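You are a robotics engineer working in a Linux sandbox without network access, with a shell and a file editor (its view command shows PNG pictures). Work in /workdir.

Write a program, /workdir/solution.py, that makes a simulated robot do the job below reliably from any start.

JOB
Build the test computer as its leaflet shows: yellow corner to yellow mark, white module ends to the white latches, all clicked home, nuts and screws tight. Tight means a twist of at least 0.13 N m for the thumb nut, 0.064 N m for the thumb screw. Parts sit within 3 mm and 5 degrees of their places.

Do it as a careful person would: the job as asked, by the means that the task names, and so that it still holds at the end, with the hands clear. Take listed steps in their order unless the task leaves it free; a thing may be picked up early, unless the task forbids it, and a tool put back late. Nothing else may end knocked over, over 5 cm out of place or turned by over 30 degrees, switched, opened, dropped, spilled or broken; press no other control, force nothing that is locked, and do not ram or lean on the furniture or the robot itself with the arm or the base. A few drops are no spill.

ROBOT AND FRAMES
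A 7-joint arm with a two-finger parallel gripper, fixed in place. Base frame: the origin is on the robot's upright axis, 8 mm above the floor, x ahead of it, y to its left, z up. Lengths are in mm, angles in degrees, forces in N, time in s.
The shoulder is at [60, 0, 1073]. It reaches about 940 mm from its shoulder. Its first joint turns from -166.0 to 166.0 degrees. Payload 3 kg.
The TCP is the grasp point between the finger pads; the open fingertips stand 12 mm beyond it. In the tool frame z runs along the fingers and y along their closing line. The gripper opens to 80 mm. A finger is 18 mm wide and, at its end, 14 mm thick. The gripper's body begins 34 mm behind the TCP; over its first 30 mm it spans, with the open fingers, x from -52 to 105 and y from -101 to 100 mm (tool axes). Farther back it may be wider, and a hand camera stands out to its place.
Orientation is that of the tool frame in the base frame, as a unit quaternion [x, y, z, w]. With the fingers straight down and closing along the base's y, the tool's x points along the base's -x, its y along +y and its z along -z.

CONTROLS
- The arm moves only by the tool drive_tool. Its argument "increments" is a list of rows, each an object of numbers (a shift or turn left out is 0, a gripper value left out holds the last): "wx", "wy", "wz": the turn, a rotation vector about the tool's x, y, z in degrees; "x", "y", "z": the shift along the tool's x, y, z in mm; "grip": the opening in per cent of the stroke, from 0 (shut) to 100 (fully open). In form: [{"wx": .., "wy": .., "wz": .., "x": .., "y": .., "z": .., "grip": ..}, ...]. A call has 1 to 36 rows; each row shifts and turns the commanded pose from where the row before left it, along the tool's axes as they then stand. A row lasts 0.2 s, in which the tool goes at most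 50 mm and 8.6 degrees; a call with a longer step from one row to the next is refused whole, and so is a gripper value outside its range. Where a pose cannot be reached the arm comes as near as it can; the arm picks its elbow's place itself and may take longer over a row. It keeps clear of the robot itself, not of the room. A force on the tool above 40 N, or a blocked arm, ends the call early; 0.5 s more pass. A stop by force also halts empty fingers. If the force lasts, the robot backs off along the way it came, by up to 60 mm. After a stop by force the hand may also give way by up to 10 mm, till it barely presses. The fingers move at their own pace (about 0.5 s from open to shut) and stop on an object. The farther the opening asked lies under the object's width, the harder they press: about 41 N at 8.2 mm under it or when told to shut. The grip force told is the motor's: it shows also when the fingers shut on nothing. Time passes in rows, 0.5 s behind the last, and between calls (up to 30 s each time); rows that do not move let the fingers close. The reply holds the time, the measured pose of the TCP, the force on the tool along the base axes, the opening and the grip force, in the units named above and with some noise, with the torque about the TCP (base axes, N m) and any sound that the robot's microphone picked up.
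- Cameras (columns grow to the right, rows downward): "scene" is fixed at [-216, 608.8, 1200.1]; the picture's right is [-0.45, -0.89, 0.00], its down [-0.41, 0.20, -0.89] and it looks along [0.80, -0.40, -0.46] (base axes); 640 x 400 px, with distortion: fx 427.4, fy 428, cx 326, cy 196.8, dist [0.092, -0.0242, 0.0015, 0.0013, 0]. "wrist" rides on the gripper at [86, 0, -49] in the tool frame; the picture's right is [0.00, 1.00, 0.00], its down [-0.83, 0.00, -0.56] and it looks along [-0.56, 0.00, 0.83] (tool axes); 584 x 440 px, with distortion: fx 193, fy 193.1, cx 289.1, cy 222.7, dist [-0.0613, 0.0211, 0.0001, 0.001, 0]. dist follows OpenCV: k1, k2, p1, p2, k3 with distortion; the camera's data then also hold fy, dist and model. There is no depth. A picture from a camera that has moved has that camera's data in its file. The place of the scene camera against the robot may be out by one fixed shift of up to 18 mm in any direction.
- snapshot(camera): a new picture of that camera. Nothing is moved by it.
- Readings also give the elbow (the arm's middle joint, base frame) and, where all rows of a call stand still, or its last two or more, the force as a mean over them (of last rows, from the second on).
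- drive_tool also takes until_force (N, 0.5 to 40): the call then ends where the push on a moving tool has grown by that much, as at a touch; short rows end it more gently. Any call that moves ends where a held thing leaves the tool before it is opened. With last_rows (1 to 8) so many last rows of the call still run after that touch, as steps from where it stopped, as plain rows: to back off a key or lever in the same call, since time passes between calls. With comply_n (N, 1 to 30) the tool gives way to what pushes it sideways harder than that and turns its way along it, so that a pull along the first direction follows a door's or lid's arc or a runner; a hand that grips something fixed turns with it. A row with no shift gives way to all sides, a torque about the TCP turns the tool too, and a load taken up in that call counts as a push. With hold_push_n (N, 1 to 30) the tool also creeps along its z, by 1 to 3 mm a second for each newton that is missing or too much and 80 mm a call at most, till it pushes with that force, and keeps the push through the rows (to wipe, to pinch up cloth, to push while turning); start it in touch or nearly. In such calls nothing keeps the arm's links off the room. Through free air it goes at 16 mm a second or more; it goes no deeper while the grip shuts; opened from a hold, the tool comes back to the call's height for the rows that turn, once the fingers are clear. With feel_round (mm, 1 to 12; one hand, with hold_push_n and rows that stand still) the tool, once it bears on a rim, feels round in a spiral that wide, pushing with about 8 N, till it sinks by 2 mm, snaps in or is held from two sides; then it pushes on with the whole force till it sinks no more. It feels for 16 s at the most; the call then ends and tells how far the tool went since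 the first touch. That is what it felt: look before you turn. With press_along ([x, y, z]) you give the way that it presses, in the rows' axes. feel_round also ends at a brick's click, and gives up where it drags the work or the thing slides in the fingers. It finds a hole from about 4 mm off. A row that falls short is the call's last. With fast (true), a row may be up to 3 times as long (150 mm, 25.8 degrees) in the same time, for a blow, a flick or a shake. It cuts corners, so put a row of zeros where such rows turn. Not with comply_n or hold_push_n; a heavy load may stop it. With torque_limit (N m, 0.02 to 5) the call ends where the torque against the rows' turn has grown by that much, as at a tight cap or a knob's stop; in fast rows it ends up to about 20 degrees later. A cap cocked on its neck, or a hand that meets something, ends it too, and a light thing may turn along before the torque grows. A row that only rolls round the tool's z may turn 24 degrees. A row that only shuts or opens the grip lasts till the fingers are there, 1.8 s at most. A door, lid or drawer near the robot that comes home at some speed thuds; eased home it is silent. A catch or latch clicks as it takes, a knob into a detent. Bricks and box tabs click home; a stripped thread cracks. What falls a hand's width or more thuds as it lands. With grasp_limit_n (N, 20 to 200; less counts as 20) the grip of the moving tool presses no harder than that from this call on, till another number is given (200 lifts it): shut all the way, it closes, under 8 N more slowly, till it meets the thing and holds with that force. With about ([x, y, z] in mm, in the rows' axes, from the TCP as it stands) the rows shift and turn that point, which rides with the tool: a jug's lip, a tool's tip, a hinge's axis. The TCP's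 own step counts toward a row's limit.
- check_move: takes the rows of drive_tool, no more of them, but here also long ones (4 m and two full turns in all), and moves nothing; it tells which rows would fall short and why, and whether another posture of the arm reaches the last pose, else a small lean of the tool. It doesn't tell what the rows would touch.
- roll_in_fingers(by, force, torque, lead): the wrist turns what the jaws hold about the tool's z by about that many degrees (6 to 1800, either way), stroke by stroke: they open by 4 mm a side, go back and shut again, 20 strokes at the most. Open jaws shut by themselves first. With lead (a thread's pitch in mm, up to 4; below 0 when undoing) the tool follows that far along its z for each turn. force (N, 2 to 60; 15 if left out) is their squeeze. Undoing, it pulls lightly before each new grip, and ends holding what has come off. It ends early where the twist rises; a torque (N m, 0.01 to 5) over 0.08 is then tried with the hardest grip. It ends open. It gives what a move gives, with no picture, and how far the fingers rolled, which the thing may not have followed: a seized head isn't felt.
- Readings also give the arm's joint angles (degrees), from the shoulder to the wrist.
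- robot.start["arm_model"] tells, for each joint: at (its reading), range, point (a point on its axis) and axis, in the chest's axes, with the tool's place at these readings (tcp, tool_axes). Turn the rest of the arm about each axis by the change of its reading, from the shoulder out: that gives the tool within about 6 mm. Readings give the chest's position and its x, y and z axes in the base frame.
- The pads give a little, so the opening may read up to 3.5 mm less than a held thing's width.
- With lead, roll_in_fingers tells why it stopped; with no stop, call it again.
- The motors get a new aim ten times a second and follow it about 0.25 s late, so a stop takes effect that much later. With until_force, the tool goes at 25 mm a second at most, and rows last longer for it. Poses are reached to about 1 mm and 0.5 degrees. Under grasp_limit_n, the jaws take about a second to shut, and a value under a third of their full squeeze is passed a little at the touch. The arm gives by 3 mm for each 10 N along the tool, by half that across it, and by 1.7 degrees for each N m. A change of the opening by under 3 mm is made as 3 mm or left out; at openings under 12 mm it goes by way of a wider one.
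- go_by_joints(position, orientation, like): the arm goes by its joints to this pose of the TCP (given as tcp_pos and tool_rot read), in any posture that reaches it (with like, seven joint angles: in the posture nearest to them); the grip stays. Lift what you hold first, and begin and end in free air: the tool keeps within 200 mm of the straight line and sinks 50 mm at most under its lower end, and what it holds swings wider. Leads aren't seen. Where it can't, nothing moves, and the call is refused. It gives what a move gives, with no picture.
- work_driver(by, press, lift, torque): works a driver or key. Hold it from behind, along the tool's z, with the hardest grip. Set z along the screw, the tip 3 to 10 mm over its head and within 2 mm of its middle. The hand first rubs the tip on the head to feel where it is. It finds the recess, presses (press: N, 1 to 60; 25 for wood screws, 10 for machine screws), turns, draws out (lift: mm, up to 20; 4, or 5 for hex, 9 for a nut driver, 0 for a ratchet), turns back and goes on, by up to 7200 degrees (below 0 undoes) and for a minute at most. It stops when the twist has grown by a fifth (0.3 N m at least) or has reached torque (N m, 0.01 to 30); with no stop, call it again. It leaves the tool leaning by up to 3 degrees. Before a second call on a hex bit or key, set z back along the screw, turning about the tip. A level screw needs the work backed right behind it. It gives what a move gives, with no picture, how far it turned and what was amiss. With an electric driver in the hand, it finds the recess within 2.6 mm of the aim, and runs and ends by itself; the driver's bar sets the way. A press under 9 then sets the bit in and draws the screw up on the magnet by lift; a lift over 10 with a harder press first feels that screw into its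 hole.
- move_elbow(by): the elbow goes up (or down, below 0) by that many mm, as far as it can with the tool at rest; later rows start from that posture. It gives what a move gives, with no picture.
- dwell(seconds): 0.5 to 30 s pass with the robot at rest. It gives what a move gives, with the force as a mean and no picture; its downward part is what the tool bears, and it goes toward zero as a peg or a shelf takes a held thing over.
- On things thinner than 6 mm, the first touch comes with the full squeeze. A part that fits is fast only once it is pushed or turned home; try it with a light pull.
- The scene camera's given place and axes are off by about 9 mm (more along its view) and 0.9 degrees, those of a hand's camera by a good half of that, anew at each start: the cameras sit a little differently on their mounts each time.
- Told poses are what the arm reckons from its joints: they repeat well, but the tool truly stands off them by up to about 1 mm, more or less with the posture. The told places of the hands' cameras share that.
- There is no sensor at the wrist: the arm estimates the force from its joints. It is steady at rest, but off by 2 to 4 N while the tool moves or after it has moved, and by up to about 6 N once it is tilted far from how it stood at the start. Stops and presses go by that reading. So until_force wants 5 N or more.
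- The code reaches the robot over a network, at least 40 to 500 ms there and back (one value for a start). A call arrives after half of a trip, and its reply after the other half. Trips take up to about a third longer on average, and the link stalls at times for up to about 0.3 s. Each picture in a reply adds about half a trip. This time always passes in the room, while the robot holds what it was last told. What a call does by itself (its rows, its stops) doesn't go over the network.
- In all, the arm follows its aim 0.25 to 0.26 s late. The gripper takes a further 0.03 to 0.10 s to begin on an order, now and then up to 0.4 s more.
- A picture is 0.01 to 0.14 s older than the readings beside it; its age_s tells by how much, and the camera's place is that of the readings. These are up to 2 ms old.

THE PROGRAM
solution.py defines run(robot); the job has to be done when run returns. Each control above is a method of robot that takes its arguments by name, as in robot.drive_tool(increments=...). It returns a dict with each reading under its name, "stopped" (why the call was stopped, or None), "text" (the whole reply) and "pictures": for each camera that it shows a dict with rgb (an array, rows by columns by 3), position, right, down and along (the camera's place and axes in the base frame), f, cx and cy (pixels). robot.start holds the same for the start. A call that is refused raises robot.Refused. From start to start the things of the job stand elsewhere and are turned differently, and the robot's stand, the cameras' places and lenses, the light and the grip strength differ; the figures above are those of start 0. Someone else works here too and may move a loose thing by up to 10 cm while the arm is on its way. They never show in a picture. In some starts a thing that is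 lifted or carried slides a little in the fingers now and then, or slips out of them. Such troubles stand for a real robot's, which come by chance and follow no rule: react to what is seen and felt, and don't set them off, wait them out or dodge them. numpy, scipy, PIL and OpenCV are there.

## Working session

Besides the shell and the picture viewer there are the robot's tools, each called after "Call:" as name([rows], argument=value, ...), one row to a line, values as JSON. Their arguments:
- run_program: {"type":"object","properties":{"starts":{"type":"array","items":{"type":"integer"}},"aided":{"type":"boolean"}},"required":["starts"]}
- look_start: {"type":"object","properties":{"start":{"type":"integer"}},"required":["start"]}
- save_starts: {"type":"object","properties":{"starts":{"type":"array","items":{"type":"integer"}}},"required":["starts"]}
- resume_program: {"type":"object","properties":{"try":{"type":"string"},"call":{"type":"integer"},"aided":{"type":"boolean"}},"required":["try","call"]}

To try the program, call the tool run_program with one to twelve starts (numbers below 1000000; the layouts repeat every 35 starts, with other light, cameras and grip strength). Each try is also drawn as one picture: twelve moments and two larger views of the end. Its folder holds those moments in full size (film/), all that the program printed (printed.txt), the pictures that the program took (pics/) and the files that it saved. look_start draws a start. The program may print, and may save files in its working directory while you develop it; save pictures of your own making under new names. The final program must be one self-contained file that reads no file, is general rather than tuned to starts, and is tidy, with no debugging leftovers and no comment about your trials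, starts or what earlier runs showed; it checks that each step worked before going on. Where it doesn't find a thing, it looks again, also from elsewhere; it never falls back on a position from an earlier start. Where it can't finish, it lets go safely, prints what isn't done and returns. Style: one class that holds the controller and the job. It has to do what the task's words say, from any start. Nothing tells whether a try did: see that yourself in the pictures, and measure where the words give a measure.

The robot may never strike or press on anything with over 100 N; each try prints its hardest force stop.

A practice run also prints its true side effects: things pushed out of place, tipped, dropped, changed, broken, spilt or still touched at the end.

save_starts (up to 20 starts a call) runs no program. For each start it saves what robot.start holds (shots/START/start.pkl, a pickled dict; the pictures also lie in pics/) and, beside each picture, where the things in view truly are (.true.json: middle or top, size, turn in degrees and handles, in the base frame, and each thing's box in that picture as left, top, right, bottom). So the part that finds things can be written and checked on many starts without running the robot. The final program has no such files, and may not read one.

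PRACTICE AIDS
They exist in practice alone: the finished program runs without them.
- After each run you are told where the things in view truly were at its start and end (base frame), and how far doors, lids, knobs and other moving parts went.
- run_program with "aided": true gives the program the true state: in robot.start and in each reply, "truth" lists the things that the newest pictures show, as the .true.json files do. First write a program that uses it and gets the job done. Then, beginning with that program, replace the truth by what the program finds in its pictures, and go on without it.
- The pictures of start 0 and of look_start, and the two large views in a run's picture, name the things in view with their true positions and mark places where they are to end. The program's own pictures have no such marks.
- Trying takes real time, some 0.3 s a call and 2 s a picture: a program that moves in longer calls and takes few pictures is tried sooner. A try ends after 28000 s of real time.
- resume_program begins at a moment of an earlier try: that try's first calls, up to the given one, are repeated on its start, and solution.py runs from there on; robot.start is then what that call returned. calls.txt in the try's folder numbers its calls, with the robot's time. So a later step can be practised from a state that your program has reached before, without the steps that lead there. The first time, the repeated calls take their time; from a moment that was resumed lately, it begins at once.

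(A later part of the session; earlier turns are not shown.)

```bash
cd /workdir; cat src/c_models.py src/d_finding.py src/d_grips.py
```

```text
from b_vision import *  # DEV
# ---------------------------------------------------------------- the kit

# The board's frame: origin in the middle of its top face, y toward the screw rail, z up.
BENCH = -21.6
SOCKET = (55.0, -5.0, 4.0)
SINK_SEAT = (55.0, -5.0, 8.4)
FAN_SEAT = (55.0, -5.0, 44.4)
STUDS = [(55.0, -57.0), (55.0, 47.0)]
STUD_TOP = 28.7
MODULE_SLOTS = [(x, -5.0, 3.0) for x in (-7.0, 117.0, -29.0, 139.0)]
CARD_SLOTS = {"sound card": (-138.0, 45.0, 3.0), "network card": (-98.0, 45.0, 3.0),
              "graphics card": (-58.0, 45.0, 3.0)}
SCREW_HOLES = [(x, 135.0) for x in (-138.0, -98.0, -58.0)]
RACK_SLOTS = {"sound card": (-45.0, 0.0, 6.0), "network card": (0.0, 0.0, 6.0), "graphics card": (45.0, 0.0, 6.0)}
RAIL_TOP = 70.5
PORT = (55.0, -100.0, 3.0)


def corners(middle, inner, leg, z):
    """Four black angles round a rectangle with the half widths inner."""
    solids = []
    for signs in itertools.product((-1, 1), repeat=2):
        near, far, end = (np.array(middle[:2]) + np.multiply(signs, np.add(inner, k)) for k in (0, 2.4, -leg))
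        solids += [block((near[0], far[0]), (end[1], far[1]), z, "black"),
                   block((end[0], far[0]), (near[1], far[1]), z, "black")]
    return solids


def board_shape():
    solids = [block(329.8, (-131.8, 149.7), (BENCH, -10.7), "black"), block(305, 244, (-1.6, 0), "teal"),
              block(about(SOCKET[0], 44.1), about(SOCKET[1], 44.1), (0, 0.4), "white"),
              block(about(SOCKET[0], 30), about(SOCKET[1], 30), (2.8, 3.2), "yellow"),
              block(about(PORT[0], 16.2), about(PORT[1], 8.6), (0, 14.1), "metal"),
              block((88, 140), (-116.1, -105.8), (0, 11.4), "white"), rod(-62, -62, 20, (0, 3.2), "metal"),
              block((-128.7, -87.8), (-92, -52), (0, 8.6), "metal"), block((5, 102), (79, 86), (0, 8), "any", False),
              block((-160, -36), (126.1, 143.9), (58.5, RAIL_TOP), "black")]
    solids += corners(SOCKET, (19.3, 19.3), 7, (0.4, 5.5))
    solids += [block(about(x, 8), (126.1, 143.9), (-10.7, 58.5), "black") for x in (-156, -40)]
    solids += [rod(x, y, 4.2, (RAIL_TOP, RAIL_TOP + 0.05), "any") for x, y in SCREW_HOLES]
    solids += [block(x, (98, 122), (0, top), "metal") for x, top in (
        ((0, 16), 27.3), ((22, 40), 29.3), ((48, 78), 12.4), ((86, 102), 27.3), ((110, 140), 15.4))]
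    for name, (x, y, _) in CARD_SLOTS.items():
        solids.append(block(about(x, 8.8), about(y, 94.8), (0, 9.9), "red" if name == "graphics card" else "white"))
    for x, y, _ in MODULE_SLOTS:
        solids += [block(about(x, 8.4), about(y, 143.6), (0, 9.7), "black"),
                   block(about(x, 7), (-81.9, -76.8), (0, 12.8), "white")]
    for x, y in STUDS:
        solids += [rod(x, y, 9, (0, 11.1), "metal"), rod(x, y, 4.8, (11.1, STUD_TOP), "metal")]
    return make_shape(solids, 4)


def card_shape(paint, end, top, *extras):
    """Origin in the middle of the gold edge, y toward the bracket, z up."""
    return make_shape([block(1.6, (end, 77), (7, top), paint), block(1.7, 84, (0, 7), "yellow"),
                       block(17.8, (77, 78.5), (9, 69), "metal"), block(17.8, (78.5, 98.3), (67.5, 69), "metal"),
                       rod(0, 89.8, 6, (69, 69.05), "any"), block((-7.8, -0.8), (60.6, 77), (21.5, 39), "metal"), *extras])


def sink_shape():
    solids = [block(78, 56, (5.5, 36), "fins"), block(21.5, 124, (4, 6.4), "fins"),
              block(36, 36, (0, 5.5), "metal", False)]
    solids += [rod(0, y, 6, (6.4, 6.45), "black") for y in (-52, 52)]
    return make_shape(solids + corners((0, 0), (30.4, 25.4), 7, (36, 41)))


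SHAPES = {
    "board": board_shape(),
    "processor": make_shape([block(37.5, 37.5, (0, 1.1), "green"), block(32.5, 32.5, (1.1, 4.2), "white")] + [
        block((-18.8, -18.8 + side), (-18.8, -8.8 - side), (1.3, 4.4), "yellow", False) for side in (2, 5, 8)], 2),
    "heat sink": sink_shape(),
    "thumb nut": make_shape([rod(0, 0, 11.8, (0, 16.2), "metal"), rod(0, 0, 17.7, (16.2, 30), "yellow")], 1.5),
    "cooler fan": make_shape([block(60, 50, (0, 15.3), "black"), rod(0, 0, 44, (15.3, 15.6), "copper")]),
    "memory module": make_shape([block(6, (-52.5, 66.3), (7, 38), "blue"), block(6, (-66.3, -52.5), (7, 15), "blue"),
                                 block(6.3, (-66.4, -52.5), (15, 38), "white"), block(1.4, 133, (0, 7), "any", False)]),
    "sound card": card_shape("yellow", -58, 59),
    "network card": card_shape("green", -48, 52.9),
    "graphics card": card_shape("red", -70, 63, block((-12.8, -0.8), (-61.5, 51.6), (14.3, 56.8), "red")),
    "thumb screw": make_shape([rod(0, 0, 3.2, (0, 7.3), "nickel"), rod(0, 0, 6.4, (7.3, 13.2), "nickel"),
                               rod(0, 0, 13.8, (13.2, 25), "nickel")], 1.2),
    "boot stick": make_shape([block(17.1, 8.2, (12, 44.4), "orange"), block(12, 4.5, (0, 12), "metal")], 2),
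    "processor stand": make_shape([block(44, 44, (0, 3.3), "pink"), block(22, 22, (3.3, 13), "pink")]),
    "stick stand": make_shape([block(40, 30, (0, 14), "pink")]),
    "module tray": make_shape([block(104, 145, (0, 12.8), "pink")], 4),
    "card rack": make_shape([block(135.2, 96.2, (0, 12.8), "pink"), block((33, 40.6), 80, (12.8, 19), "pink")] + [
        block(about(x, 2.7), 85.6, (12.8, 12.85), "any") for x, _, _ in RACK_SLOTS.values()], 4),
    "screw stand": make_shape([block(107.5, 29.8, (0, 10.8), "pink")] + [
        rod(x, 0, 3.8, (10.8, 10.85), "any") for x in (-38, 0, 38)]),
    "label feeder": make_shape([block(119, (-49.5, 59), (0, 73.2), "black"), block(90, (-83.3, -8), (74.8, 75.4), "white")], 6),
    "leaflet": make_shape([block(420, (0, 1.4), (0, 297), "white"), block(410, (1.4, 90), (5, 290), "any", False)], 10),
    "bench": make_shape([block((x, x + 200), (0, 700), (-0.5, 0), "any") for x in range(-600, 600, 200)], 8),
    "backdrop": make_shape([block(1800, (0, 100), (0, 300), "any", False)], 25),
    "flanks": make_shape([block((side * 490, side * 1100), (0, 100), (0, 300), "any", False) for side in (-1, 1)], 25),
    "other work": make_shape([block(x, y, (0, top), "any", False) for x, y, top in (
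        ((492, 540), (92, 175), 20), ((525, 540), (-170, -95), 32), ((540, 1100), (-195, 400), 45),
        ((-570, -1100), (-195, 400), 55))], 25),
    "pedestal": make_shape([block((-330, 110), 510, (-600, -320), "any", False),
                            rod(0, 0, 250, (-330, 80), "any", False), rod(-260, 190, 110, (-330, 600), "any", False)], 25),
    "joint": make_shape([rod(0, 0, 150, 130, "any", False)], 60),
}
BACKDROP = shift(0, 250, BENCH) @ turn(X, -26.8)
FRONT_EDGE = shift(0, -195, BENCH)
CRUISE = 115.0


# ---------------------------------------------------------------- the robot's build

def hand_shape(opening, cache={}):
    """Fingers, body, camera and wrist as boxes in the tool frame."""
    half = round(opening) / 2
    if half not in cache:
        solids = [block(width, (side * (half + inner), side * (half + outer)), z, "any", False)
                  for side in (-1, 1) for width, inner, outer, z in (
                      (18, 0, 14.5, (4, 12)), (18.5, 0, 16.5, (-1, 4)), (19, 0, 18.5, (-6, -1)),
                      (20, 3, 22, (-15, -6)), (21, 3, 26.5, (-34, -15)))]
        solids += [block(x, y, z, "any", False) for x, y, z in (
            (40, 202, (-52, -34)), (52, 204, (-75, -52)), (64, 208, (-126, -75)), ((-53, -20), 36, (-86, -42)),
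            ((20, 80), 12, (-92, -56)), ((70, 95), 28, (-72, -34)), ((95, 100), 28, (-72, -41)),
            ((100, 105.5), 28, (-72, -48)), ((-85, -10), (-85, -10), (-150, -103)))]
        cache[half] = make_shape(solids + [rod(0, 0, 96, (-262, -100), "any", False)], 60)
    return cache[half]


UPPER_ARM, FOREARM, ELBOW_OFFSET, WRIST_OFFSET, HAND_LENGTH = 316.0, 384.0, 82.5, 88.0, 207.0


def postures(tool, shoulder, limits):
    """The arm's postures for a tool pose, over a range of angles of its last joint."""
    last = np.radians(np.tile(np.arange(limits[6, 0] + 2, limits[6, 1], 3.0), 2))[:, None]
    branch = np.repeat([[1], [-1]], len(last) // 2, axis=0)
    x, y, z = tool[:3, :3].T
    outward, axis6 = np.sin(last) * y - np.cos(last) * x, np.sin(last) * x + np.cos(last) * y
    wrist = tool[:3, 3] - shoulder - HAND_LENGTH * z - WRIST_OFFSET * outward
    a, b = 2 * (UPPER_ARM * FOREARM - ELBOW_OFFSET ** 2), 2 * ELBOW_OFFSET * (UPPER_ARM + FOREARM)
    stretch = (norm(wrist) ** 2 - UPPER_ARM ** 2 - FOREARM ** 2 - 2 * ELBOW_OFFSET ** 2) / np.hypot(a, b)
    bend = (np.arctan2(b, a) + np.arccos(np.clip(stretch, -1, 1)))[:, None]
    along = UPPER_ARM * np.cos(bend) + ELBOW_OFFSET * np.sin(bend) + FOREARM
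    across = ELBOW_OFFSET * (np.cos(bend) - 1) - UPPER_ARM * np.sin(bend)
    flat = wrist - axis6 * np.sum(wrist * axis6, 1, keepdims=True)
    cosine = along / norm(flat)[:, None]
    axis5 = cosine * unit(flat) + branch * np.sqrt(np.maximum(1 - cosine ** 2, 0)) * np.cross(axis6, unit(flat))
    inward = (wrist - along * axis5) / across
    axis4, axis3 = np.cross(axis5, inward), np.cos(bend) * axis5 - np.sin(bend) * inward

    def angle(first, second, axis):
        return np.arctan2(np.sum(np.cross(first, second) * axis, 1), np.sum(first * second, 1))

    axis2 = unit(np.cross(Z, axis3))
    axis2 *= np.where(np.sum(axis2 * axis4, 1) < 0, -1, 1)[:, None]
    joints = np.degrees(np.column_stack([
        np.arctan2(-axis2[:, 0], axis2[:, 1]), angle(Z, axis3, axis2), angle(axis2, axis4, axis3), bend,
        angle(axis4, axis6, axis5), (angle(axis5, z, axis6) + 1.5) % (2 * np.pi) - 1.5, last]))
    slack = np.minimum(joints - limits[:, 0], limits[:, 1] - joints).min(1)
    real = (np.abs(stretch) < 1) & (np.abs(cosine[:, 0]) < 1) & (slack > 0)
    swivel = np.degrees(angle(unit(np.cross(Z, wrist)), axis4, unit(wrist)))
    elbow = UPPER_ARM * axis3 + ELBOW_OFFSET * np.cross(axis4, axis3)
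    return Record(joints=joints[real], slack=slack[real], swivel=swivel[real],
                  wrist=wrist[real] + shoulder, elbow=elbow[real] + shoulder)


DOWNWARD = pose(np.diag([-1.0, 1.0, -1.0]))


def from_polar(shoulder, values):
    """The tool pose for bearing, radius, height, sideward and inward lean, and roll."""
    bearing, radius, height, sideward, inward, roll = values
    return (shift(*shoulder[:2]) @ turn(Z, bearing) @ nudge([radius, 0, height, *np.radians([sideward, inward, 0])])
            @ DOWNWARD @ turn(Z, roll))


def to_polar(shoulder, tool, joints):
    """The reverse of from_polar, with the roll counted as the wrist's joints count it."""
    place = tool[:3, 3] - shoulder
    z = turn(Z, -heading(place))[:3, :3] @ tool[:3, 2]
    lean = unit(np.cross(z, Z)) * np.degrees(np.arccos(np.clip(-z[2], -1, 1)))
    roll = joints[6] + joints[4] * np.cos(np.radians(joints[5]))
    values = np.array([heading(place), norm(place[:2]), tool[2, 3], lean[0], lean[1], roll])
    values[5] += heading((inverse(from_polar(shoulder, values)) @ tool)[:, 0])
    return values


def subdivide(poses, stride, swing=7.8):
    """Evenly spaced poses from the first of the given ones through the others."""
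    steps = []
    for start, end in zip(poses, poses[1:]):
        count = max(1, int(np.ceil(max(np.divide(apart(start, end), (stride, swing))))))
        steps += [between(start, end, (k + 1) / count) for k in range(count)]
    return steps
# ---------------------------------------------------------------- finding things

def joined(members):
    """One shape from kinds and their offsets."""
    return make_shape([Record(**{**vars(solid), "low": solid.low + offset, "high": solid.high + offset})
                       for kind, offset in members for solid in SHAPES[kind].solids], 3)


GROUPS = {"modules in their tray": [("module tray", (0, 0, 0))] + [("memory module", (x, 0, 6)) for x in (-39, -13, 13, 39)],
          "processor on its stand": [("processor stand", (0, 0, 0)), ("processor", (0, 0, 13))],
          "stick in its stand": [("stick stand", (0, 0, 0)), ("boot stick", (0, 0, 5))]}
SHAPES.update({name: joined(members) for name, members in GROUPS.items()})


def resting(kind, *tilts):
    """The poses in which a thing with these tilts touches a level at zero, under its middle."""
    frames = [tilt @ shift(*-SHAPES[kind].middle) for tilt in tilts or [np.eye(4)]]
    return [shift(z=-carry(frame, outline(SHAPES[kind]))[:, 2].min()) @ frame for frame in frames]


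def traits(kind, paint, radius, usual, *tilts):
    """How a thing is found: as a spot of a paint and radius, in a resting pose, with about the usual merit."""
    return kind, Record(paint=paint, radius=radius, usual=usual, rests=resting(kind, *tilts))


UPRIGHT, ON_HEAD, FLAT = np.eye(4), turn(X, 180), (turn(Y, 90), turn(Y, -90))
CARD_TILTS = (UPRIGHT, *FLAT, turn(Y, 55), turn(Y, -55))
TRAITS = dict([
    traits("label feeder", "black", 35, 0.2), traits("modules in their tray", "blue", 35, 0.1),
    traits("stick in its stand", "orange", 6, 0.18), traits("cooler fan", "copper", 14, 0.3),
    traits("screw stand", "pink", 14, 0.45), traits("card rack", "pink", 35, 0.25),
    traits("graphics card", "red", 20, 0.16, *CARD_TILTS), traits("sound card", "yellow", 20, 0.19, *CARD_TILTS),
    traits("network card", "green", 18, 0.11, *CARD_TILTS), traits("processor on its stand", "any", 16, 0.08),
    traits("heat sink", "fins", 22, 0.13), traits("thumb nut", "yellow", 6, 0.18, FLAT[0], UPRIGHT, ON_HEAD),
    traits("thumb screw", "nickel", 6, 0.17, FLAT[0]), traits("processor", "any", 16, 0.1),
    traits("memory module", "blue", 16, 0.11, UPRIGHT, *FLAT),
    traits("boot stick", "orange", 7, 0.18, turn(X, 90), turn(Y, 90), ON_HEAD)])
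STOCK = ["label feeder", "modules in their tray", "stick in its stand", "cooler fan", "screw stand", "graphics card",
         "card rack", "sound card", "network card", "processor on its stand", "heat sink"] + 2 * ["thumb nut"] + 3 * ["thumb screw"]
NESTED = [{"card rack", kind} for kind in CARD_SLOTS] + [
    {"module tray", "memory module"}, {"stick stand", "boot stick"}, {"screw stand", "thumb screw"}]
STANDS = ["card rack", "module tray", "screw stand", "stick stand", "processor stand"]
LEVEL = (1e-3, 1e-3)


def sharpness(view, points):
    """How well a view shows these places on the bench: best from near and from straight above."""
    toward = view.eye[:3, 3] - points
    return (toward[..., 2] / norm(toward)) ** 3 * (200 / norm(toward)) ** 2


def best_views(views, kind, place, screens):
    count = 5 if kind in CARD_SLOTS else 3
    ring = place + np.array([Z / 2, X, -X, Y, -Y]) * (TRAITS[kind].radius + 6)
    worth = [sharpness(view, place) * np.mean(in_sight(view, ring, screens)) ** 2 for view in views]
    return [views[k] for k in np.argsort(worth)[::-1][:count] if worth[k] > 0.08 * max(worth)]


def spots(views, kind, grid, screens):
    """Places of a level grid (3 mm wide) where the views show a thing's paint and none of the screens."""
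    trait = TRAITS[kind]
    points = grid.reshape(-1, 3) + Z * carry(trait.rests[0], SHAPES[kind].middle)[2] * 1.3
    weights, values = np.zeros((2, len(views), len(points)), np.float32)
< truncated lines 252-255 >
...points[index])
        weight[index] = sharp[index] ** (0.3 if kind in CARD_SLOTS else 1) * (free_range(view, pixels) > 500)
        value[index] = showing(colours(view, pixels), trait.paint)
    hot = np.sum(weights * values, 0) > 0.1 * np.sum(weights, 0)
    for view, weight in zip(views, weights):
        index = np.flatnonzero(hot & (weight > 0))
        weight[index] *= in_sight(view, points[index], screens, 3.0, 0.5)
    votes = (hot * np.sum(weights * values, 0) / (np.sum(weights, 0) + 0.08)).reshape(grid.shape[:2])
    votes, around = (cv2.GaussianBlur(votes, (0, 0), trait.radius / share) for share in (4.5, 1.5))
    votes -= around * (trait.paint in ("nickel", "any"))
    peaks = np.flatnonzero((votes == ndimage.maximum_filter(votes, 2 * (trait.radius // 3) + 5)) & (votes > 0.08))
    return points[peaks[np.argsort(-votes.ravel()[peaks])]]


def surroundings(views, shape, frame, paint, screens):
    """The share of a band round a shape's outline that shows a paint; on other things it counts half."""
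    values = []
    for view in views:
        middle = carry(frame, shape.middle)
        facing = pose(axes_from(middle - view.eye[:3, 3], view.eye[:3, 0]), middle)
        points = carry(frame, outline(shape))
        ways = carry(facing, [(np.cos(angle), np.sin(angle), 0) for angle in np.arange(24) * np.pi / 12]) - middle
        corners = points[np.argmax(points @ ways.T, axis=0)] + 9 * ways
        band = np.vstack([corners + share * (np.roll(corners, 1, axis=0) - corners) for share in (0, 0.25, 0.5, 0.75)])
        band = band[free_range(view, project(view, band)) > 500]
        bare = in_sight(view, band, screens, 3.0, -90.0)
        values.append(showing(colours(view, project(view, band)), paint) * np.where(bare, 1, 0.5))
    return np.sum(np.concatenate(values)) / (sum(map(len, values)) + 10)


def telling_views(views, shape, frame, screens):
    """The views that show most of a shape, the best first."""
    worth = []
    for view in views:
        toward = view.eye[:3, 3] - carry(frame, shape.middle)
        worth.append(exposed(view, shape, frame[None], screens)[1].sum() * toward[2] / norm(toward) ** 3)
    return [views[k] for k in np.argsort(worth)[::-1] if worth[k] > 0.12 * max(max(worth), 1e-9)]


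def judge(views, kind, frame, doubt, screens, reaches=(5, 3, 2, 1.5)):
    """Fits a thing from a guessed pose; a merit of about 1 tells that its edges and paints then agree."""
    shape, trait = SHAPES[kind], TRAITS[kind]
    views = telling_views(views, shape, frame, screens)[:7]
    if not views:
        return Record(frame=frame, merit=0.0)
    frame, score = fit_shape(views[:4], shape, frame, doubt, reaches=reaches, screens=screens)
    share = agreement(views, shape, frame[None], screens)[1][0]
    spill = surroundings(views[:3], shape, frame, trait.paint, screens)
    return Record(frame=frame, merit=score * ((0.5 + share / 2) * (1 - spill)) ** 2 / trait.usual)


def leeway(kind, askew=False):
    """How far a resting thing may be from a guessed pose."""
    size = SHAPES[kind].size.max()
    if kind in CARD_SLOTS or (kind == "memory module" and askew):
        return spread((8, 8, 3), (6, 6, 8))
    return spread(size / 10, 8) if askew else spread((size / 14, size / 14, 0.4), (*LEVEL, 8))


def twins(kind, frame):
    """Poses in which a thing looks much the same."""
    flips, middle = [], SHAPES[kind].middle
    if kind in CARD_SLOTS:
        flips, middle = [turn(axis, 180) for axis in (X, Y, Z)], (SHAPES[kind].low[0] + SHAPES[kind].high[0]) / 2
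    elif "processor" in kind:
        flips = [turn(Z, angle) for angle in (90, 180, 270)]
    elif kind in ("heat sink", "cooler fan"):
        flips = [turn(Z, 90)] + [shift(*5 * way) for way in (X, -X, Y, -Y)]
    elif "module" in kind:
        flips = [turn(Z, 180)]
    elif kind == "boot stick":
        flips, middle = [turn(X, 180)], (SHAPES[kind].low[0] + SHAPES[kind].high[0]) / 2
    return [frame @ shift(*middle) @ flip @ shift(*-middle) for flip in flips]


def identify(views, kind, place, level, doubt, screens):
    """The best pose for a thing that rests on a level near a place."""
    size, span = SHAPES[kind].size.max(), TRAITS[kind].radius // 17
    offsets = list(itertools.product(np.arange(-span, span + 1) * 21, repeat=2))
    found, chosen = [], best_views(views, kind, place, screens)
    for rest in TRAITS[kind].rests:
        turned = [turn(Z, yaw) @ rest for yaw in range(0, 360, 15)]
        guesses = [shift(place[0] + x, place[1] + y, level + 5 * (doubt[2] > 1)) @ each
                   for each in turned for x, y in offsets]
        found += search_shape(chosen, SHAPES[kind], guesses, doubt, keep=7 if size < 30 else 3)
    found = [judge(views, kind, each.frame, doubt, screens) for each in sorted(found, key=lambda each: -each.share)[:7 if size < 30 else 5]]
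    best = max(found, key=lambda each: each.merit)
    if best.merit > 0.15:
        found += [judge(views, kind, frame, doubt, screens, (8, 5, 3, 2, 1.5))
                  for frame in [best.frame] + twins(kind, best.frame)]
    return max(found, key=lambda each: each.merit)
# ---------------------------------------------------------------- grips

TIP, FINGER_WIDTH, HOVER, SLACK, SHUT = 12.0, 18.0, 38.0, 3.4, 0.15
FIT, MOVE = "fit", "move"
AROUND = [turn(Z, yaw)[:3, 0] for yaw in range(0, 180, 30)]
LEANS = (0, -15, 15, -30, 30, -45, 45)


def pinches(use, point, closing, along, width, beyond, leans=(0,), spare=14.0, cost=0.0):
    """Grips on a point of a thing, from both sides, whose fingertips end a little beyond that point.

    Each lean turns the tool about the closing line. use tells whether the part can be fitted so, or only moved.
    """
    grips = []
    for lean, roll in itertools.product(leans, (0, 180)):
        slope, side = np.tan(np.radians(abs(lean))), np.copysign(1, lean)
        chord = min(beyond * (slope + 1 / (slope + 1e-9)), FINGER_WIDTH * np.hypot(1, slope))
        tool = (pose(axes_from(along, np.cross(closing, along)), point)
                @ shift(side * (beyond * slope - chord / 2), 0, beyond) @ turn(Y, lean)
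                @ shift(side * FINGER_WIDTH / 2, 0, -TIP) @ turn(Z, roll))
        grips.append(Record(use=use, tool=tool, width=width, opening=min(width + spare, 80.0), cost=cost))
    return grips


def card_grips(kind):
    """A card is fitted by its faces; lying, it is moved by its edges, its tab or its bracket."""
    top = SHAPES[kind].high[0, 2]
    middle, width, upper = (-5.95, 13.5, 56.8) if kind == "graphics card" else (0.0, 1.6, top)
    grips = [grip for depth, spare, cost in ((8, 12, 0), (5.5, 12, 25), (5.5, 6, 40))
             for grip in pinches(FIT, (middle, 0, upper - depth), X, -Z, width, depth, (0, -15, 15), spare, cost)]
    for grip in grips:
        grip.cost += 40 * (grip.tool[1, 0] > 0) + 200 * abs(grip.tool[1, 2])
    for along in (X, -X):
        for y, (beyond, spare, cost) in itertools.product((20, 32, 0, 54, -20), ((7, 14, 0), (3.2, 14, 15), (2.2, 7, 50))):
            foot = 7.0 * (y > 42)
            grips += pinches(MOVE, (0, y, (foot + top) / 2), Z, along, top - foot, beyond, LEANS[:5], spare,
                             cost + abs(y - 20))
        grips += pinches(MOVE, (0, -36, top / 2), Z, along, top, 1.7, LEANS, 8, 160)
        grips += pinches(MOVE, (0, 90, 68.25), Z, along, 1.5, 5, LEANS, 10, 70)
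        for z in (53, 40, 27, 17):
            grips += pinches(MOVE, (-6 * along[0], 77.75, z), Y, along, 1.5, 4, (0, -7, 7, *LEANS[1:5]), 8, 110)
    return grips


def sink_grips():
    """Far out, the heat sink is taken with the hand askew."""
    grips = pinches(FIT, (0, 0, 27), Y, -Z, 56, 8, spare=10)
    for (x, z), skew in itertools.product(((0, 26), (-15, 28), (15, 28), (-29, 30), (29, 30)), (0, -7, 7, -13, 13)):
        for grip in pinches(MOVE, (x, 0, z), Y, -Z, 56, 36 - z, LEANS, 16, 3 * abs(x) + 8 * abs(skew)):
            grip.tool = grip.tool @ turn(X, skew)
            grips.append(grip)
    return grips + [grip for y in (-44, 44) for grip in pinches(MOVE, (0, y, 5.2), X, -Z, 21.5, 4.2, LEANS, cost=150)]


def module_grips():
    grips = [grip for lean in LEANS[:5]
             for grip in pinches(FIT, (0, 0, 34), X, -Z, 6, 3.8 + abs(lean) / 6, (lean,), 6, 3 * abs(lean))]
    return grips + [grip for along, y in itertools.product((X, -X), (0, -25, 25, -50, 50))
                    for grip in pinches(MOVE, (0, y, 19), Z, along, 38, 2.3, LEANS[:5], cost=abs(y))]


def stick_grips():
    grips = pinches(FIT, (0, 0, 36), Y, -Z, 8.4, 8, spare=10) + pinches(FIT, (0, 0, 36), X, -Z, 17.3, 8, cost=20)
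    for side, (closing, along, width, beyond) in itertools.product((-1, 1), ((X, Y, 17.3, 3.4), (Y, X, 8.4, 7.3))):
        grips += pinches(FIT, (0, 0, 33), closing, side * along, width, beyond, (-49, 49), cost=20)
        for z, spare in itertools.product((28, 40, 16, 47), (14, 6)):
            grips += pinches(MOVE, (0, 0, z), closing, side * along, width, beyond, LEANS, spare, 3 * abs(z - 28) + 70 - 5 * spare)
        grips += pinches(MOVE, (0, 0, 22.2), Z, side * along, 44.4, beyond, LEANS[:5], 10, 90)
    return grips


def knob_grips(kind, head, middle):
    """Grips on a thumb nut or screw: from above, aslant so that it can be set upright, and any that move it.

    At the end of the arm's reach, just the near rim of its two ends is pinched.
    """
    length, beyond = SHAPES[kind].size[2], head / 2 - 1.2

    def across(angle, leans, spare, cost):
        closing, centre = turn(X, angle)[:3, 1], Z * (middle if abs(angle) < 45 else length / 2)
        points = outline(SHAPES[kind]) - centre
        span = points[np.abs(points @ np.cross(closing, X)) < FINGER_WIDTH / 2] @ closing
        return pinches(MOVE, centre + closing * (span.max() + span.min()) / 2, closing, X, np.ptp(span), beyond,
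                       leans, spare, cost + {0: 0, 90: 20}.get(angle, 70))

    grips = [grip for closing in AROUND for grip in pinches(FIT, (0, 0, middle), closing, -Z, head, length - middle - 1.5)]
    grips += pinches(FIT, (0, 0, middle), Y, X, head, beyond, (49, 44))
    for angle, (spare, cost) in itertools.product((0, -20, 20, -35, 35, -55, 55, -72, 72, 90), ((14, 0), (6, 60))):
        grips += across(angle, (0, -14, 14, -26, 26, -37, 37, -48, 48, -58, 58), spare, cost)
    for angle, short, skew in itertools.product((90, -76, 76), (0.3, 0.45, 0.57), (0, -4, 4)):
        for grip in across(angle, (-36, 36, -45, 45), 10, 100 + 180 * short + 5 * abs(skew)):
            back = short * head * unit(grip.tool[:3, 2] * (0, 1, 1)) + X * abs(skew) / 3
            grip.tool = shift(*-back) @ grip.tool @ turn(X, skew)
            grips.append(grip)
    return grips


GRIPS = {
    "processor": [grip for closing in (X, Y) for beyond, cost in ((2.2, 0), (1.2, 30))
                  for grip in pinches(FIT, (0, 0, 1.5), closing, -Z, 37.5, beyond, spare=9, cost=cost)],
    "heat sink": sink_grips(),
    "cooler fan": [grip for closing, width in ((X, 60), (Y, 50)) for use, leans in ((FIT, (0,)), (MOVE, LEANS[1:]))
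                   for grip in pinches(use, (0, 0, 9), closing, -Z, width, 6, leans, 10)],
    "memory module": module_grips(),
    "boot stick": stick_grips(),
    "thumb nut": knob_grips("thumb nut", 17.7, 23),
    "thumb screw": knob_grips("thumb screw", 13.5, 19.2),
    **{kind: card_grips(kind) for kind in CARD_SLOTS},
}
GRIPS = {kind: [grip for grip in sorted(grips, key=lambda grip: grip.cost)
                if gap(SHAPES[kind], np.eye(4), hand_shape(grip.opening), grip.tool, 1.0) > 0.3]
         for kind, grips in GRIPS.items()}


def lying(kind, tilt):
    """The pose in which a card or module lies on one of its sides."""
    frames = resting(kind, *(tilt @ turn(Z, pitch) for pitch in np.arange(-4, 4.1, 0.2)))
    return min(frames, key=lambda frame: carry(frame, SHAPES[kind].middle)[2])


RESTS = {kind: [lying(kind, tilt) for tilt in FLAT] if kind in CARD_SLOTS or kind == "memory module" else TRAITS[kind].rests
         for kind in GRIPS}


def settled(kind, frame, level):
    """The nearest pose in which a part rests on a level."""
    rest = max(RESTS[kind], key=lambda rest: rest[2, 2] * frame[2, 2] + (
        np.sqrt(abs((1 - rest[2, 2] ** 2) * (1 - frame[2, 2] ** 2))) if kind in THREADS else rest[2, :2] @ frame[2, :2]))
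    axis = 2 if abs(rest[2, 2]) < 0.5 else 0
    middle = carry(frame, SHAPES[kind].middle)
    return shift(*middle[:2], level) @ turn(Z, heading(frame[:, axis]) - heading(rest[:, axis])) @ rest


def overhanging(kind):
    """Poses, from the bench's front edge, in which a card or module lies with just a grip's depth over it."""
    grip = max((grip for grip in GRIPS[kind] if grip.use == FIT), key=lambda grip: grip.tool[2, 3])
    tips = carry(grip.tool, [(side * FINGER_WIDTH / 2, 0, TIP) for side in (-1, 1)])
    frames = []
    for flat, skew in itertools.product(RESTS[kind], (0, -12, 12, -24, 24)):
        frame = turn(Z, skew - 90 - heading(flat[:, 2])) @ flat
        frame = shift(-carry(frame, tips)[:, 0].mean(), -carry(frame, tips)[:, 1].max() - 3) @ frame
        if frame[1, 1] > -0.01:
            frames.append(frame)
    return frames


# How a part goes in. Heights over its seat: to come in at, at which it meets it and at which it stops. Then how far
# it has to sink to be surely in, how far aside the rim can be felt, how many places to try, the push in N,
# the half length of a slot, and the turn after which it fits again.
ENTRIES = {kind: Record(**dict(zip("high mouth stop sunk rim tries push half symmetry".split(), values))) for kind, values in {
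    "processor": (25, 2.0, 0, 1.3, 0, 13, 5, 0, 360), "heat sink": (36, 17, 0, 14, 0, 19, 6, 0, 180),
    "cooler fan": (25, 5, 0, 2.7, 0, 13, 32, 0, 180), "boot stick": (35, 11.2, 0, 1.4, 0, 9, 32, 0, 180),
    "thumb nut": (40, 14.0, 5.0, 6.5, 4, 25, 5, 0, 20), "thumb screw": (40, 7.7, 4.9, 2.2, 6.5, 35, 4, 0, 20),
    "memory module": (45, 7, 0, 0, 0, 0, 32, 66.5, 360),
    **{kind: (75, 7, 0.5, 0, 0, 0, 32, 42, 360) for kind in CARD_SLOTS}}.items()}

# How a thread is done up: the height of the hand over the seat, the jaws' opening, the turn in one go, the turn
# right after setting it on (both nuts are run down before either is tightened, so the heat sink stays level),
# and the twists in N m that it must and that it should get.
THREADS = {"thumb nut": Record(height=34.8, opening=24, stroke=56, run=2128, twists=(0.145, 0.175)),
           "thumb screw": Record(height=27.5, opening=24, stroke=900, run=3600, twists=(0.085, 0.11))}

# The leaflet's steps, as kinds of parts and their places; within a step the kinds may come in any order.
STEPS = [[("processor", SOCKET)], [("heat sink", SINK_SEAT)], [("thumb nut", (x, y, 15.0)) for x, y in STUDS],
         [("cooler fan", FAN_SEAT)], [("memory module", slot) for slot in MODULE_SLOTS], list(CARD_SLOTS.items()),
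         [("thumb screw", (x, y, 64.7)) for x, y in SCREW_HOLES], [("boot stick", PORT)]]
```

```bash
cd /workdir; cat src/e_arm.py src/f_think.py
```

```text
class Builder:
    """The controller of the arm and its camera, and the job that they do."""

    def __init__(self, robot):
        self.robot = robot
        model = robot.start["arm_model"]
        self.shoulder = np.add(robot.start["chest position"], model["point"][0])
        self.limits = np.array(model["range"])
        self.clicked = False
        self.note(robot.start)
        self.lose_aim()
        self.mount = inverse(self.tool) @ make_view(robot.start["pictures"]["wrist"]).told
        self.mount_error = np.eye(4)
        self.gains = None
        self.covers = {}
        self.scene = None
        self.views = []
        self.board = None
        self.bench = self.tool[2, 3] - 300
        self.edge = None
        self.things = []
        self.held = None
        self.unloaded = np.zeros(3)
        self.setbacks = []
        self.todo = [list(step) for step in STEPS]

    # ------------------------------------------------------------ moving

    def note(self, reply):
        self.reading = reply
        self.tool = pose(Rotation.from_quat(reply["tool_rot"]).as_matrix(), reply["tcp_pos"])
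        self.opening = reply["opening"]
        self.clicked |= any(sound in str(reply.get("heard")) for sound in ("snap", "click"))
        return reply

    def lose_aim(self):
        self.aim, self.aim_doubt = self.tool, np.diag(spread(1.0, 0.5) ** 2)

    def rows_for(self, poses, opening=None):
        """The rows that lead through the poses, and the commanded pose at their end; the jaws open late."""
        aim, rows = self.aim, []
        for goal in poses:
            step = step_of(inverse(aim) @ goal)
            step = np.round(np.r_[step[:3], np.degrees(step[3:])], 1)
            aim = aim @ nudge(np.r_[step[:3], np.radians(step[3:])])
            rows.append(dict(zip(("x", "y", "z", "wx", "wy", "wz"), step.tolist())))
            if opening is not None and (opening < self.opening or len(rows) >= len(poses) // 2):
                rows[-1]["grip"] = float(np.clip(opening / 0.8, 0, 100))
        return rows, aim

    def drive(self, poses, opening=None, **options):
        """Sends one row for each pose and keeps track of the commanded pose."""
        for first in range(0, len(poses), 36):
            rows, aim = self.rows_for(poses[first:first + 36], opening)
            carried = adjoint(inverse(aim) @ self.aim)
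            self.note(self.robot.drive_tool(increments=rows, **options))
            self.aim, self.aim_doubt = aim, carried @ self.aim_doubt @ carried.T
            if self.reading["stopped"]:
                self.lose_aim()
                raise RuntimeError(self.reading["stopped"])
            if self.held and self.opening < 0.4 * self.held.width:
                raise RuntimeError(f"the {self.held.kind} slipped")

    def glide(self, *goals, stride=45, opening=None, rest=1, **options):
        """Moves in straight lines through free air; the pose reached tells more about the commanded one."""
        self.drive(subdivide([self.aim, *goals], stride) + [goals[-1]] * rest, opening, **options)
        distance, angle = apart(self.aim, self.tool)
        if distance > 12 or angle > 3:
            self.lose_aim()
            raise RuntimeError("the arm fell short")
        doubt = self.aim_doubt + np.diag(spread(0.05, 0.01) ** 2)
        gain = doubt @ np.linalg.inv(doubt + np.diag(spread(0.32, 0.2) ** 2))
        self.aim = self.aim @ nudge(gain @ step_of(inverse(self.aim) @ self.tool))
        self.aim_doubt = doubt - gain @ doubt
        if apart(self.aim, self.tool)[0] > 1.2:
            self.lose_aim()

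    def settle(self, goal, **options):
        """Moves to a pose nearby, as exactly as the arm can."""
        for _ in range(3):
            self.glide(goal, **options)
            distance, angle = apart(goal, self.tool)
            if distance < 0.8 and angle < 0.5:
                return

    def approach(self, goal):
        """Goes the last stretch to a pose among things, ever more slowly, and stops at a touch."""
        distance = apart(self.aim, goal)[0]
        near = between(goal, self.aim, min(1.0, 9 / max(distance, 1.0)))
        self.glide(near, *subdivide([near, goal], 2), stride=6, until_force=10)
        if apart(goal, self.tool)[0] > 0.8:
            self.settle(goal, until_force=10)

    def posture(self, tool):
        """A comfortable posture for a tool pose, or None."""
        found = postures(tool, self.shoulder, self.limits)
        strain = (np.abs(found.swivel) + 6 * np.maximum(12 - found.slack, 0)
                  + np.maximum(np.abs(found.joints[:, 3:5]) - (155, 75), 0) @ (6, 1.5))
        if len(strain) == 0 or strain.min() > 60:
            return None
        best = np.argmin(strain)
        return Record(joints=found.joints[best], wrist=found.wrist[best], elbow=found.elbow[best], strain=strain[best])

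    def room(self, shape, frame, limit, ignore=()):
        """How far a shape is from the things on the bench, up to a limit."""
        for thing in self.things:
            if thing.frame is not None and thing is not self.held and not any(thing is each for each in ignore):
                limit = gap(shape, frame, thing.shape, thing.frame, limit)
        return limit

    def lowest(self, tool, opening):
        return carry(tool, outline(hand_shape(opening)))[:, 2].min()

    def off_bench(self, points):
        """How far the nearest of some points is from the bench, above it or in front of its edge."""
        distances = points[:, 2] - self.bench
        if self.edge is not None:
            distances = np.maximum(distances, (self.edge[:3, 3] - points) @ self.edge[:3, 1])
        return distances.min()

    def clearance(self, tool, opening, limit=20.0, ignore=()):
        """How far the hand is from the bench and what is on it, up to a limit."""
        hand = hand_shape(opening)
        return self.room(hand, tool, min(limit, self.off_bench(carry(tool, outline(hand)))), ignore)

    def reachable(self, tool, margin=0.0):
        """Whether the arm can take a tool pose with its wrist and elbow clear of the room."""
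        found = self.posture(tool)
        if found is None:
            return False
        joints = np.array([found.wrist, found.elbow, (found.wrist + found.elbow) / 2])
        return self.off_bench(joints) > 90 + margin and all(
            self.room(SHAPES["joint"], shift(*joint), 1.0) > margin for joint in joints)

    def cruising(self, tool, lift=0.0):
        """A pose, raised till the hand and what it holds are above all that stands on the bench."""
        low = self.lowest(tool, self.opening)
        if self.held:
            low = min(low, carry(tool @ self.held.grip, outline(self.held.shape))[:, 2].min())
        return shift(z=max(0, self.bench + CRUISE + lift - low)) @ tool

    def route(self, goal, lift, inward):
        """A way to a pose that leads up, round the shoulder and down."""
        ends = [to_polar(self.shoulder, self.aim, self.reading["joint angles"]),
                to_polar(self.shoulder, goal, self.posture(goal).joints)]
        shares = np.linspace(0, 1, 41)
        values = ends[0] + shares[:, None] * (ends[1] - ends[0])
        values[:, 1] -= inward * np.minimum(1, 3 * np.sin(np.pi * shares))
        path = subdivide([self.aim, *(self.cruising(from_polar(self.shoulder, each), lift) for each in values), goal], 7, 1.3)
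        kept = [self.aim]
        for tool, following in zip(path, path[1:]):
            if max(np.divide(apart(kept[-1], following), (44, 7.7))) > 1:
                kept.append(tool)
        return kept[1:] + [goal]

    def free(self, tool, opening, limit=18.0):
        room = self.clearance(tool, opening, limit)
        return self.room(self.held.shape, tool @ self.held.grip, room) if self.held else room

    def raise_elbow(self):
        """Turning the tool lets the elbow sag; this puts it back up."""
        found = self.posture(self.aim)
        if found is None or found.elbow[2] - self.reading["elbow"][2] > 15:
            with contextlib.suppress(self.robot.Refused):
                self.note(self.robot.move_elbow(by=300))

    def follow(self, path, opening):
        """Follows a path as far as the arm can, leg by leg; tells whether it got to the end."""
        while path:
            short = self.robot.check_move(increments=self.rows_for(path[:34])[0]).get("would fall short")
            count = int(re.search(r"\d+", short).group()) - 3 if short else 34
            if short: say("SHORT", len(path), short[:150])  # DEVX
            if count < 3:
                return False
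            leg, path = path[:count], path[count:]
            self.glide(*leg, opening=None if path and (opening or 0) > self.opening else opening, rest=2)
            self.raise_elbow()
        return True

    def find_way(self, goal, opening):
        """Tries one free way to a pose after another, the shortest first."""
        for detour in (None, (0, 0), (40, 0), (0, -60), (40, 70), (90, 130), (150, 60), (40, -130)):
            distance, angle = apart(self.aim, goal)
            if detour or (distance < 110 and angle < 40):
                path = self.route(goal, *detour) if detour else subdivide([self.aim, goal], 25)
                narrow = self.opening if opening is None else min(opening, self.opening)
                ends = min(self.free(self.aim, narrow), self.free(goal, narrow))
                if (all(self.free(tool, narrow) > min(ends - 0.3, ends * 0.6) for tool in subdivide([self.aim, *path], 23))
                        and all(self.reachable(tool, -8) for tool in path[:-1]) and self.follow(path, opening)):
                    return True
        return False

    def travel(self, goal, opening=None):
        """Goes to a pose anywhere over the bench, if need be by way of a fresh posture."""
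        if self.posture(goal) is None or not (
                self.find_way(goal, opening) or (self.go_home() and self.find_way(goal, opening))):
            raise RuntimeError("a pose is out of reach")
        if apart(goal, self.tool)[0] > 1.5:
            self.glide(goal)

    def home(self):
        """A pose high over the bench."""
        bearing = np.clip(heading(self.aim[:3, 3] - self.shoulder), -20, 70)
        return from_polar(self.shoulder, (bearing, 480, self.shoulder[2], 0, 0, -45))

    def go_home(self):
        """Goes home, and there into a comfortable posture."""
        say("GO HOME")  # DEVX
        home = self.home()
        if not self.find_way(home, None):
            return False
        with contextlib.suppress(self.robot.Refused):
            self.note(self.robot.go_by_joints(position=home[:3, 3].tolist(), like=self.posture(home).joints.tolist(),
                                              orientation=Rotation.from_matrix(home[:3, :3]).as_quat().tolist()))
            self.lose_aim()
        return True
    # ------------------------------------------------------------ planning

    def setbacks_at(self, tool):
        return sum(np.all(np.less(apart(tool, each), (12, 20))) for each in self.setbacks)

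    def strain(self, thing, frame, grip, opening):
        """How awkward it is to have a thing in a grip at a pose; infinite if it cannot be done."""
        tool, hand = frame @ grip.tool, hand_shape(opening)
        scrape, setbacks = max(0.0, 0.3 - self.off_bench(carry(tool, outline(hand)))), self.setbacks_at(tool)
        if scrape > 2 or setbacks > 2:
            return np.inf
        mates = [each for each in self.things if each is thing or (
            grip.use == FIT and thing.kind == "memory module" and (
                each.kind == thing.kind or (each.fitted and each.kind in ("heat sink", "cooler fan"))))]
        room = 10.0
        for back in (0, 15, HOVER):
            room = self.room(hand, tool @ shift(z=-back), room, mates)
            if room < 0.4:
                return np.inf
        before = tool @ shift(z=-HOVER)
        if not all(map(self.reachable, (tool, before, self.cruising(before), self.cruising(shift(z=60) @ tool)))):
            return np.inf
        return (grip.cost + self.posture(tool).strain + 40 * (1 + tool[2, 2]) + 150 / max(room, 0.8) + 40 * scrape
                + 60 * setbacks)

    def best_move(self, thing, grips, goals):
        """The easiest way to one of the goals in one of the grips; both come with what they cost elsewhere."""
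        best = Record(cost=np.inf)
        pairs = sorted(itertools.product(grips, goals), key=lambda pair: pair[0][0] + pair[1][0])
        for (first, grip), (last, goal) in pairs:
            if first + last + 30 >= best.cost:
                break
            cost = first + last + self.strain(thing, goal, grip, grip.width + SLACK)
            if cost < best.cost:
                best = Record(cost=cost, thing=thing, grip=grip, goal=goal, final=False)
        return best

    def picks(self, thing, frame, count, uses=(FIT, MOVE)):
        """The plainest few grips in which a thing can be taken from a pose, with their costs."""
        priced = ((self.strain(thing, frame, grip, grip.opening), grip) for grip in GRIPS[thing.kind] if grip.use in uses)
        return list(itertools.islice((each for each in priced if each[0] < np.inf), count))

    def open_places(self, thing, count):
        """Places on the bench with room all round, well within reach and not far from a thing."""
        flat = np.array([(x, y, 0) for x in range(-450, 481, 15) for y in range(30, 400, 15)])
        grid = carry(self.edge, flat)
        room = np.min([distance_to(other.shape, carry(inverse(other.frame), grid + 5 * Z))
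                       for other in self.things if other is not thing and other.frame is not None], axis=0)
        size = thing.shape.size.max()
        worth = (np.minimum(room, 60 + size / 3) + np.minimum(flat[:, 1], 45 + size / 3)
                 - np.abs(norm((grid - self.shoulder)[:, :2]) - 540) / 6 - norm(grid - thing.frame[:3, 3]) / 12)
        for _ in range(count):
            place = grid[np.argmax(worth)]
            worth[norm(grid - place) < 70] = -np.inf
            yield place

    def stopovers(self, thing):
        """Poses in which a thing can be laid down on its way; at the bench's edge the hand has more room."""
        rests, frames = RESTS[thing.kind][:2], []
        if ENTRIES[thing.kind].half:
            frames = [self.edge @ shift(x) @ frame for frame in overhanging(thing.kind) for x in range(-510, 481, 30)]
        if thing.kind == "thumb nut":
            frames = [self.edge @ shift(x, 45) @ turn(Z, yaw) @ rests[1]
                      for x in range(-420, 421, 60) for yaw in range(30, 151, 20)]
        for place, rest, yaw in itertools.product(self.open_places(thing, 8 // len(rests)), rests, range(0, 360, 20)):
            frame = shift(*place) @ turn(Z, yaw) @ rest
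            if carry(inverse(self.edge) @ frame, outline(thing.shape))[:, 1].min() > 15:
                frames.append(frame)
        return [frame for frame in frames if self.room(thing.shape, frame, 15.0, [thing]) > 10]

    def plan(self, thing, seats):
        """The next move of a thing: to one of its seats, else to a stopover that leads there; or None."""
        loose = [other for other in self.things if other.kind in GRIPS and not other.fitted and other is not thing]
        picks = self.picks(thing, thing.frame, 20, [FIT]) + self.picks(thing, thing.frame, 24, [MOVE])
        if not picks or any(gap(thing.shape, seats[0] @ shift(z=height), other.shape, other.frame, 2.0) < 1
                            for other in loose if other.frame is not None for height in (0, 10, 25)):
            return None
        rise = shift(z=ENTRIES[thing.kind].stop)
        goals, grips = [(0.0, seat @ rise) for seat in seats], [grip for grip in GRIPS[thing.kind] if grip.use == FIT]
        move = self.best_move(thing, [pick for pick in picks if pick[1].use == FIT], goals)
        if move.cost < np.inf:
            move.final, move.goal = True, move.goal @ inverse(rise)
            return move
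        for _ in range(2):
            onward = [(self.best_move(thing, [(0.0, grip)], goals).cost, grip) for grip in grips]
            goals = [(self.best_move(thing, onward, [(0.0, frame)]).cost
                      + 0.12 * (apart(thing.frame, frame)[0] + apart(frame, seats[0])[0]), frame)
                     for frame in self.stopovers(thing)]
            move = self.best_move(thing, picks, goals)
            if move.cost < np.inf:
                return move
            grips = GRIPS[thing.kind][:60]
        return None

    def best_push(self, thing, way, length):
        """Seeks the roomiest way to push a thing along with a fingertip; None if there is none."""
        side, points = np.cross(Z, way), carry(thing.frame, outline(thing.shape))
        middle = np.r_[points.mean(0)[:2], max(points[:, 2].min(), self.bench)]
        ahead, beside = (points - middle) @ way, (points - middle) @ side

        def push(yaw, lean, tilt, opening, aside, height):
            hand, tool = hand_shape(opening), turn(Z, heading(way) + yaw) @ DOWNWARD @ turn(Y, lean) @ turn(X, tilt)
            tip = carry(tool, [(x, np.copysign(opening / 2 + y, tilt), z) for x in (-9, 9) for y in (0, 14.5) for z in (6, TIP)])
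            back = ahead[np.abs(beside - aside) < 14].min() - max((tip - tip.mean(0)) @ way) - 5
            tool[:3, 3] = middle + way * back + side * aside - np.r_[tip.mean(0)[:2], tip[:, 2].min() - height]
            tools = [shift(*way * length * share) @ tool @ shift(z=-rise)
                     for share, rise in ((0, 0), (1, 0), (0.5, 0), (0, 18), (1, 18), (0, HOVER), (1, HOVER))]
            room = 10.0
            for count, each in enumerate(tools + [shift(z=rise) @ each for each in tools[-2:] for rise in (20, 50)]):
                if not self.posture(each) or self.lowest(each, opening) < self.bench + 1.5:
                    return Record(cost=2000 - 20 * count)
                room = self.room(hand, each, room, [thing])
                if room < 1.5 or (count in (0, 3) and gap(hand, each, thing.shape, thing.frame, 2.0) < 1):
                    return Record(cost=1000 - 20 * count - 8 * min(room, 1.5))
            cost = (abs(lean) + abs(abs(tilt) - 8) + 30 * abs(np.sin(np.radians(2 * yaw))) + 8 * abs(aside) + 4 * height
                    + self.posture(tool).strain + 300 / room + 150 * self.setbacks_at(tool))
            return Record(cost=cost if all(map(self.reachable, tools[:2])) else 750, thing=thing, tool=tool,
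                          opening=opening, push=way * length, grip=None)

        aside = 3 + 0.25 * np.ptp(beside)
        bounds = (-45, 315), (-50, 50), (-45, 45), (3, 80), (-aside, aside), (2, 2 + 0.55 * np.ptp(points[:, 2]))
        for seed in range(2):
            best = push(*optimize.differential_evolution(lambda values: push(*values).cost, bounds, maxiter=40,
                                                         popsize=12, polish=False, seed=seed).x)
            if best.cost < 700:
                return best
        return None

    def plan_shove(self, thing):
        """A push that brings a thing toward a place where it can be gripped well, or None."""
        ways = [turn(Z, yaw)[:3, :3] @ self.board[:3, 0] for yaw in range(0, 360, 15)]
        ways.sort(key=lambda way: way @ (thing.frame[:3, 3] - self.shoulder))
        needed = min(self.room(thing.shape, thing.frame, 4.0, [thing]), 1.0) - 2
        for distance in range(8, 241, 8):
            for way in list(ways):
                frame = shift(*way * distance) @ thing.frame
                if (self.room(thing.shape, frame, 4.0, [thing]) < needed
                        or carry(inverse(self.edge) @ frame, thing.shape.middle)[1] < 35):
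                    ways = [each for each in ways if each is not way]
                elif distance % 40 == 0 and len(self.picks(thing, frame, 4)) == 4:
                    push = self.best_push(thing, way, 46)
                    if push:
                        return push
                    ways = [each for each in ways if each is not way]
        return None
```

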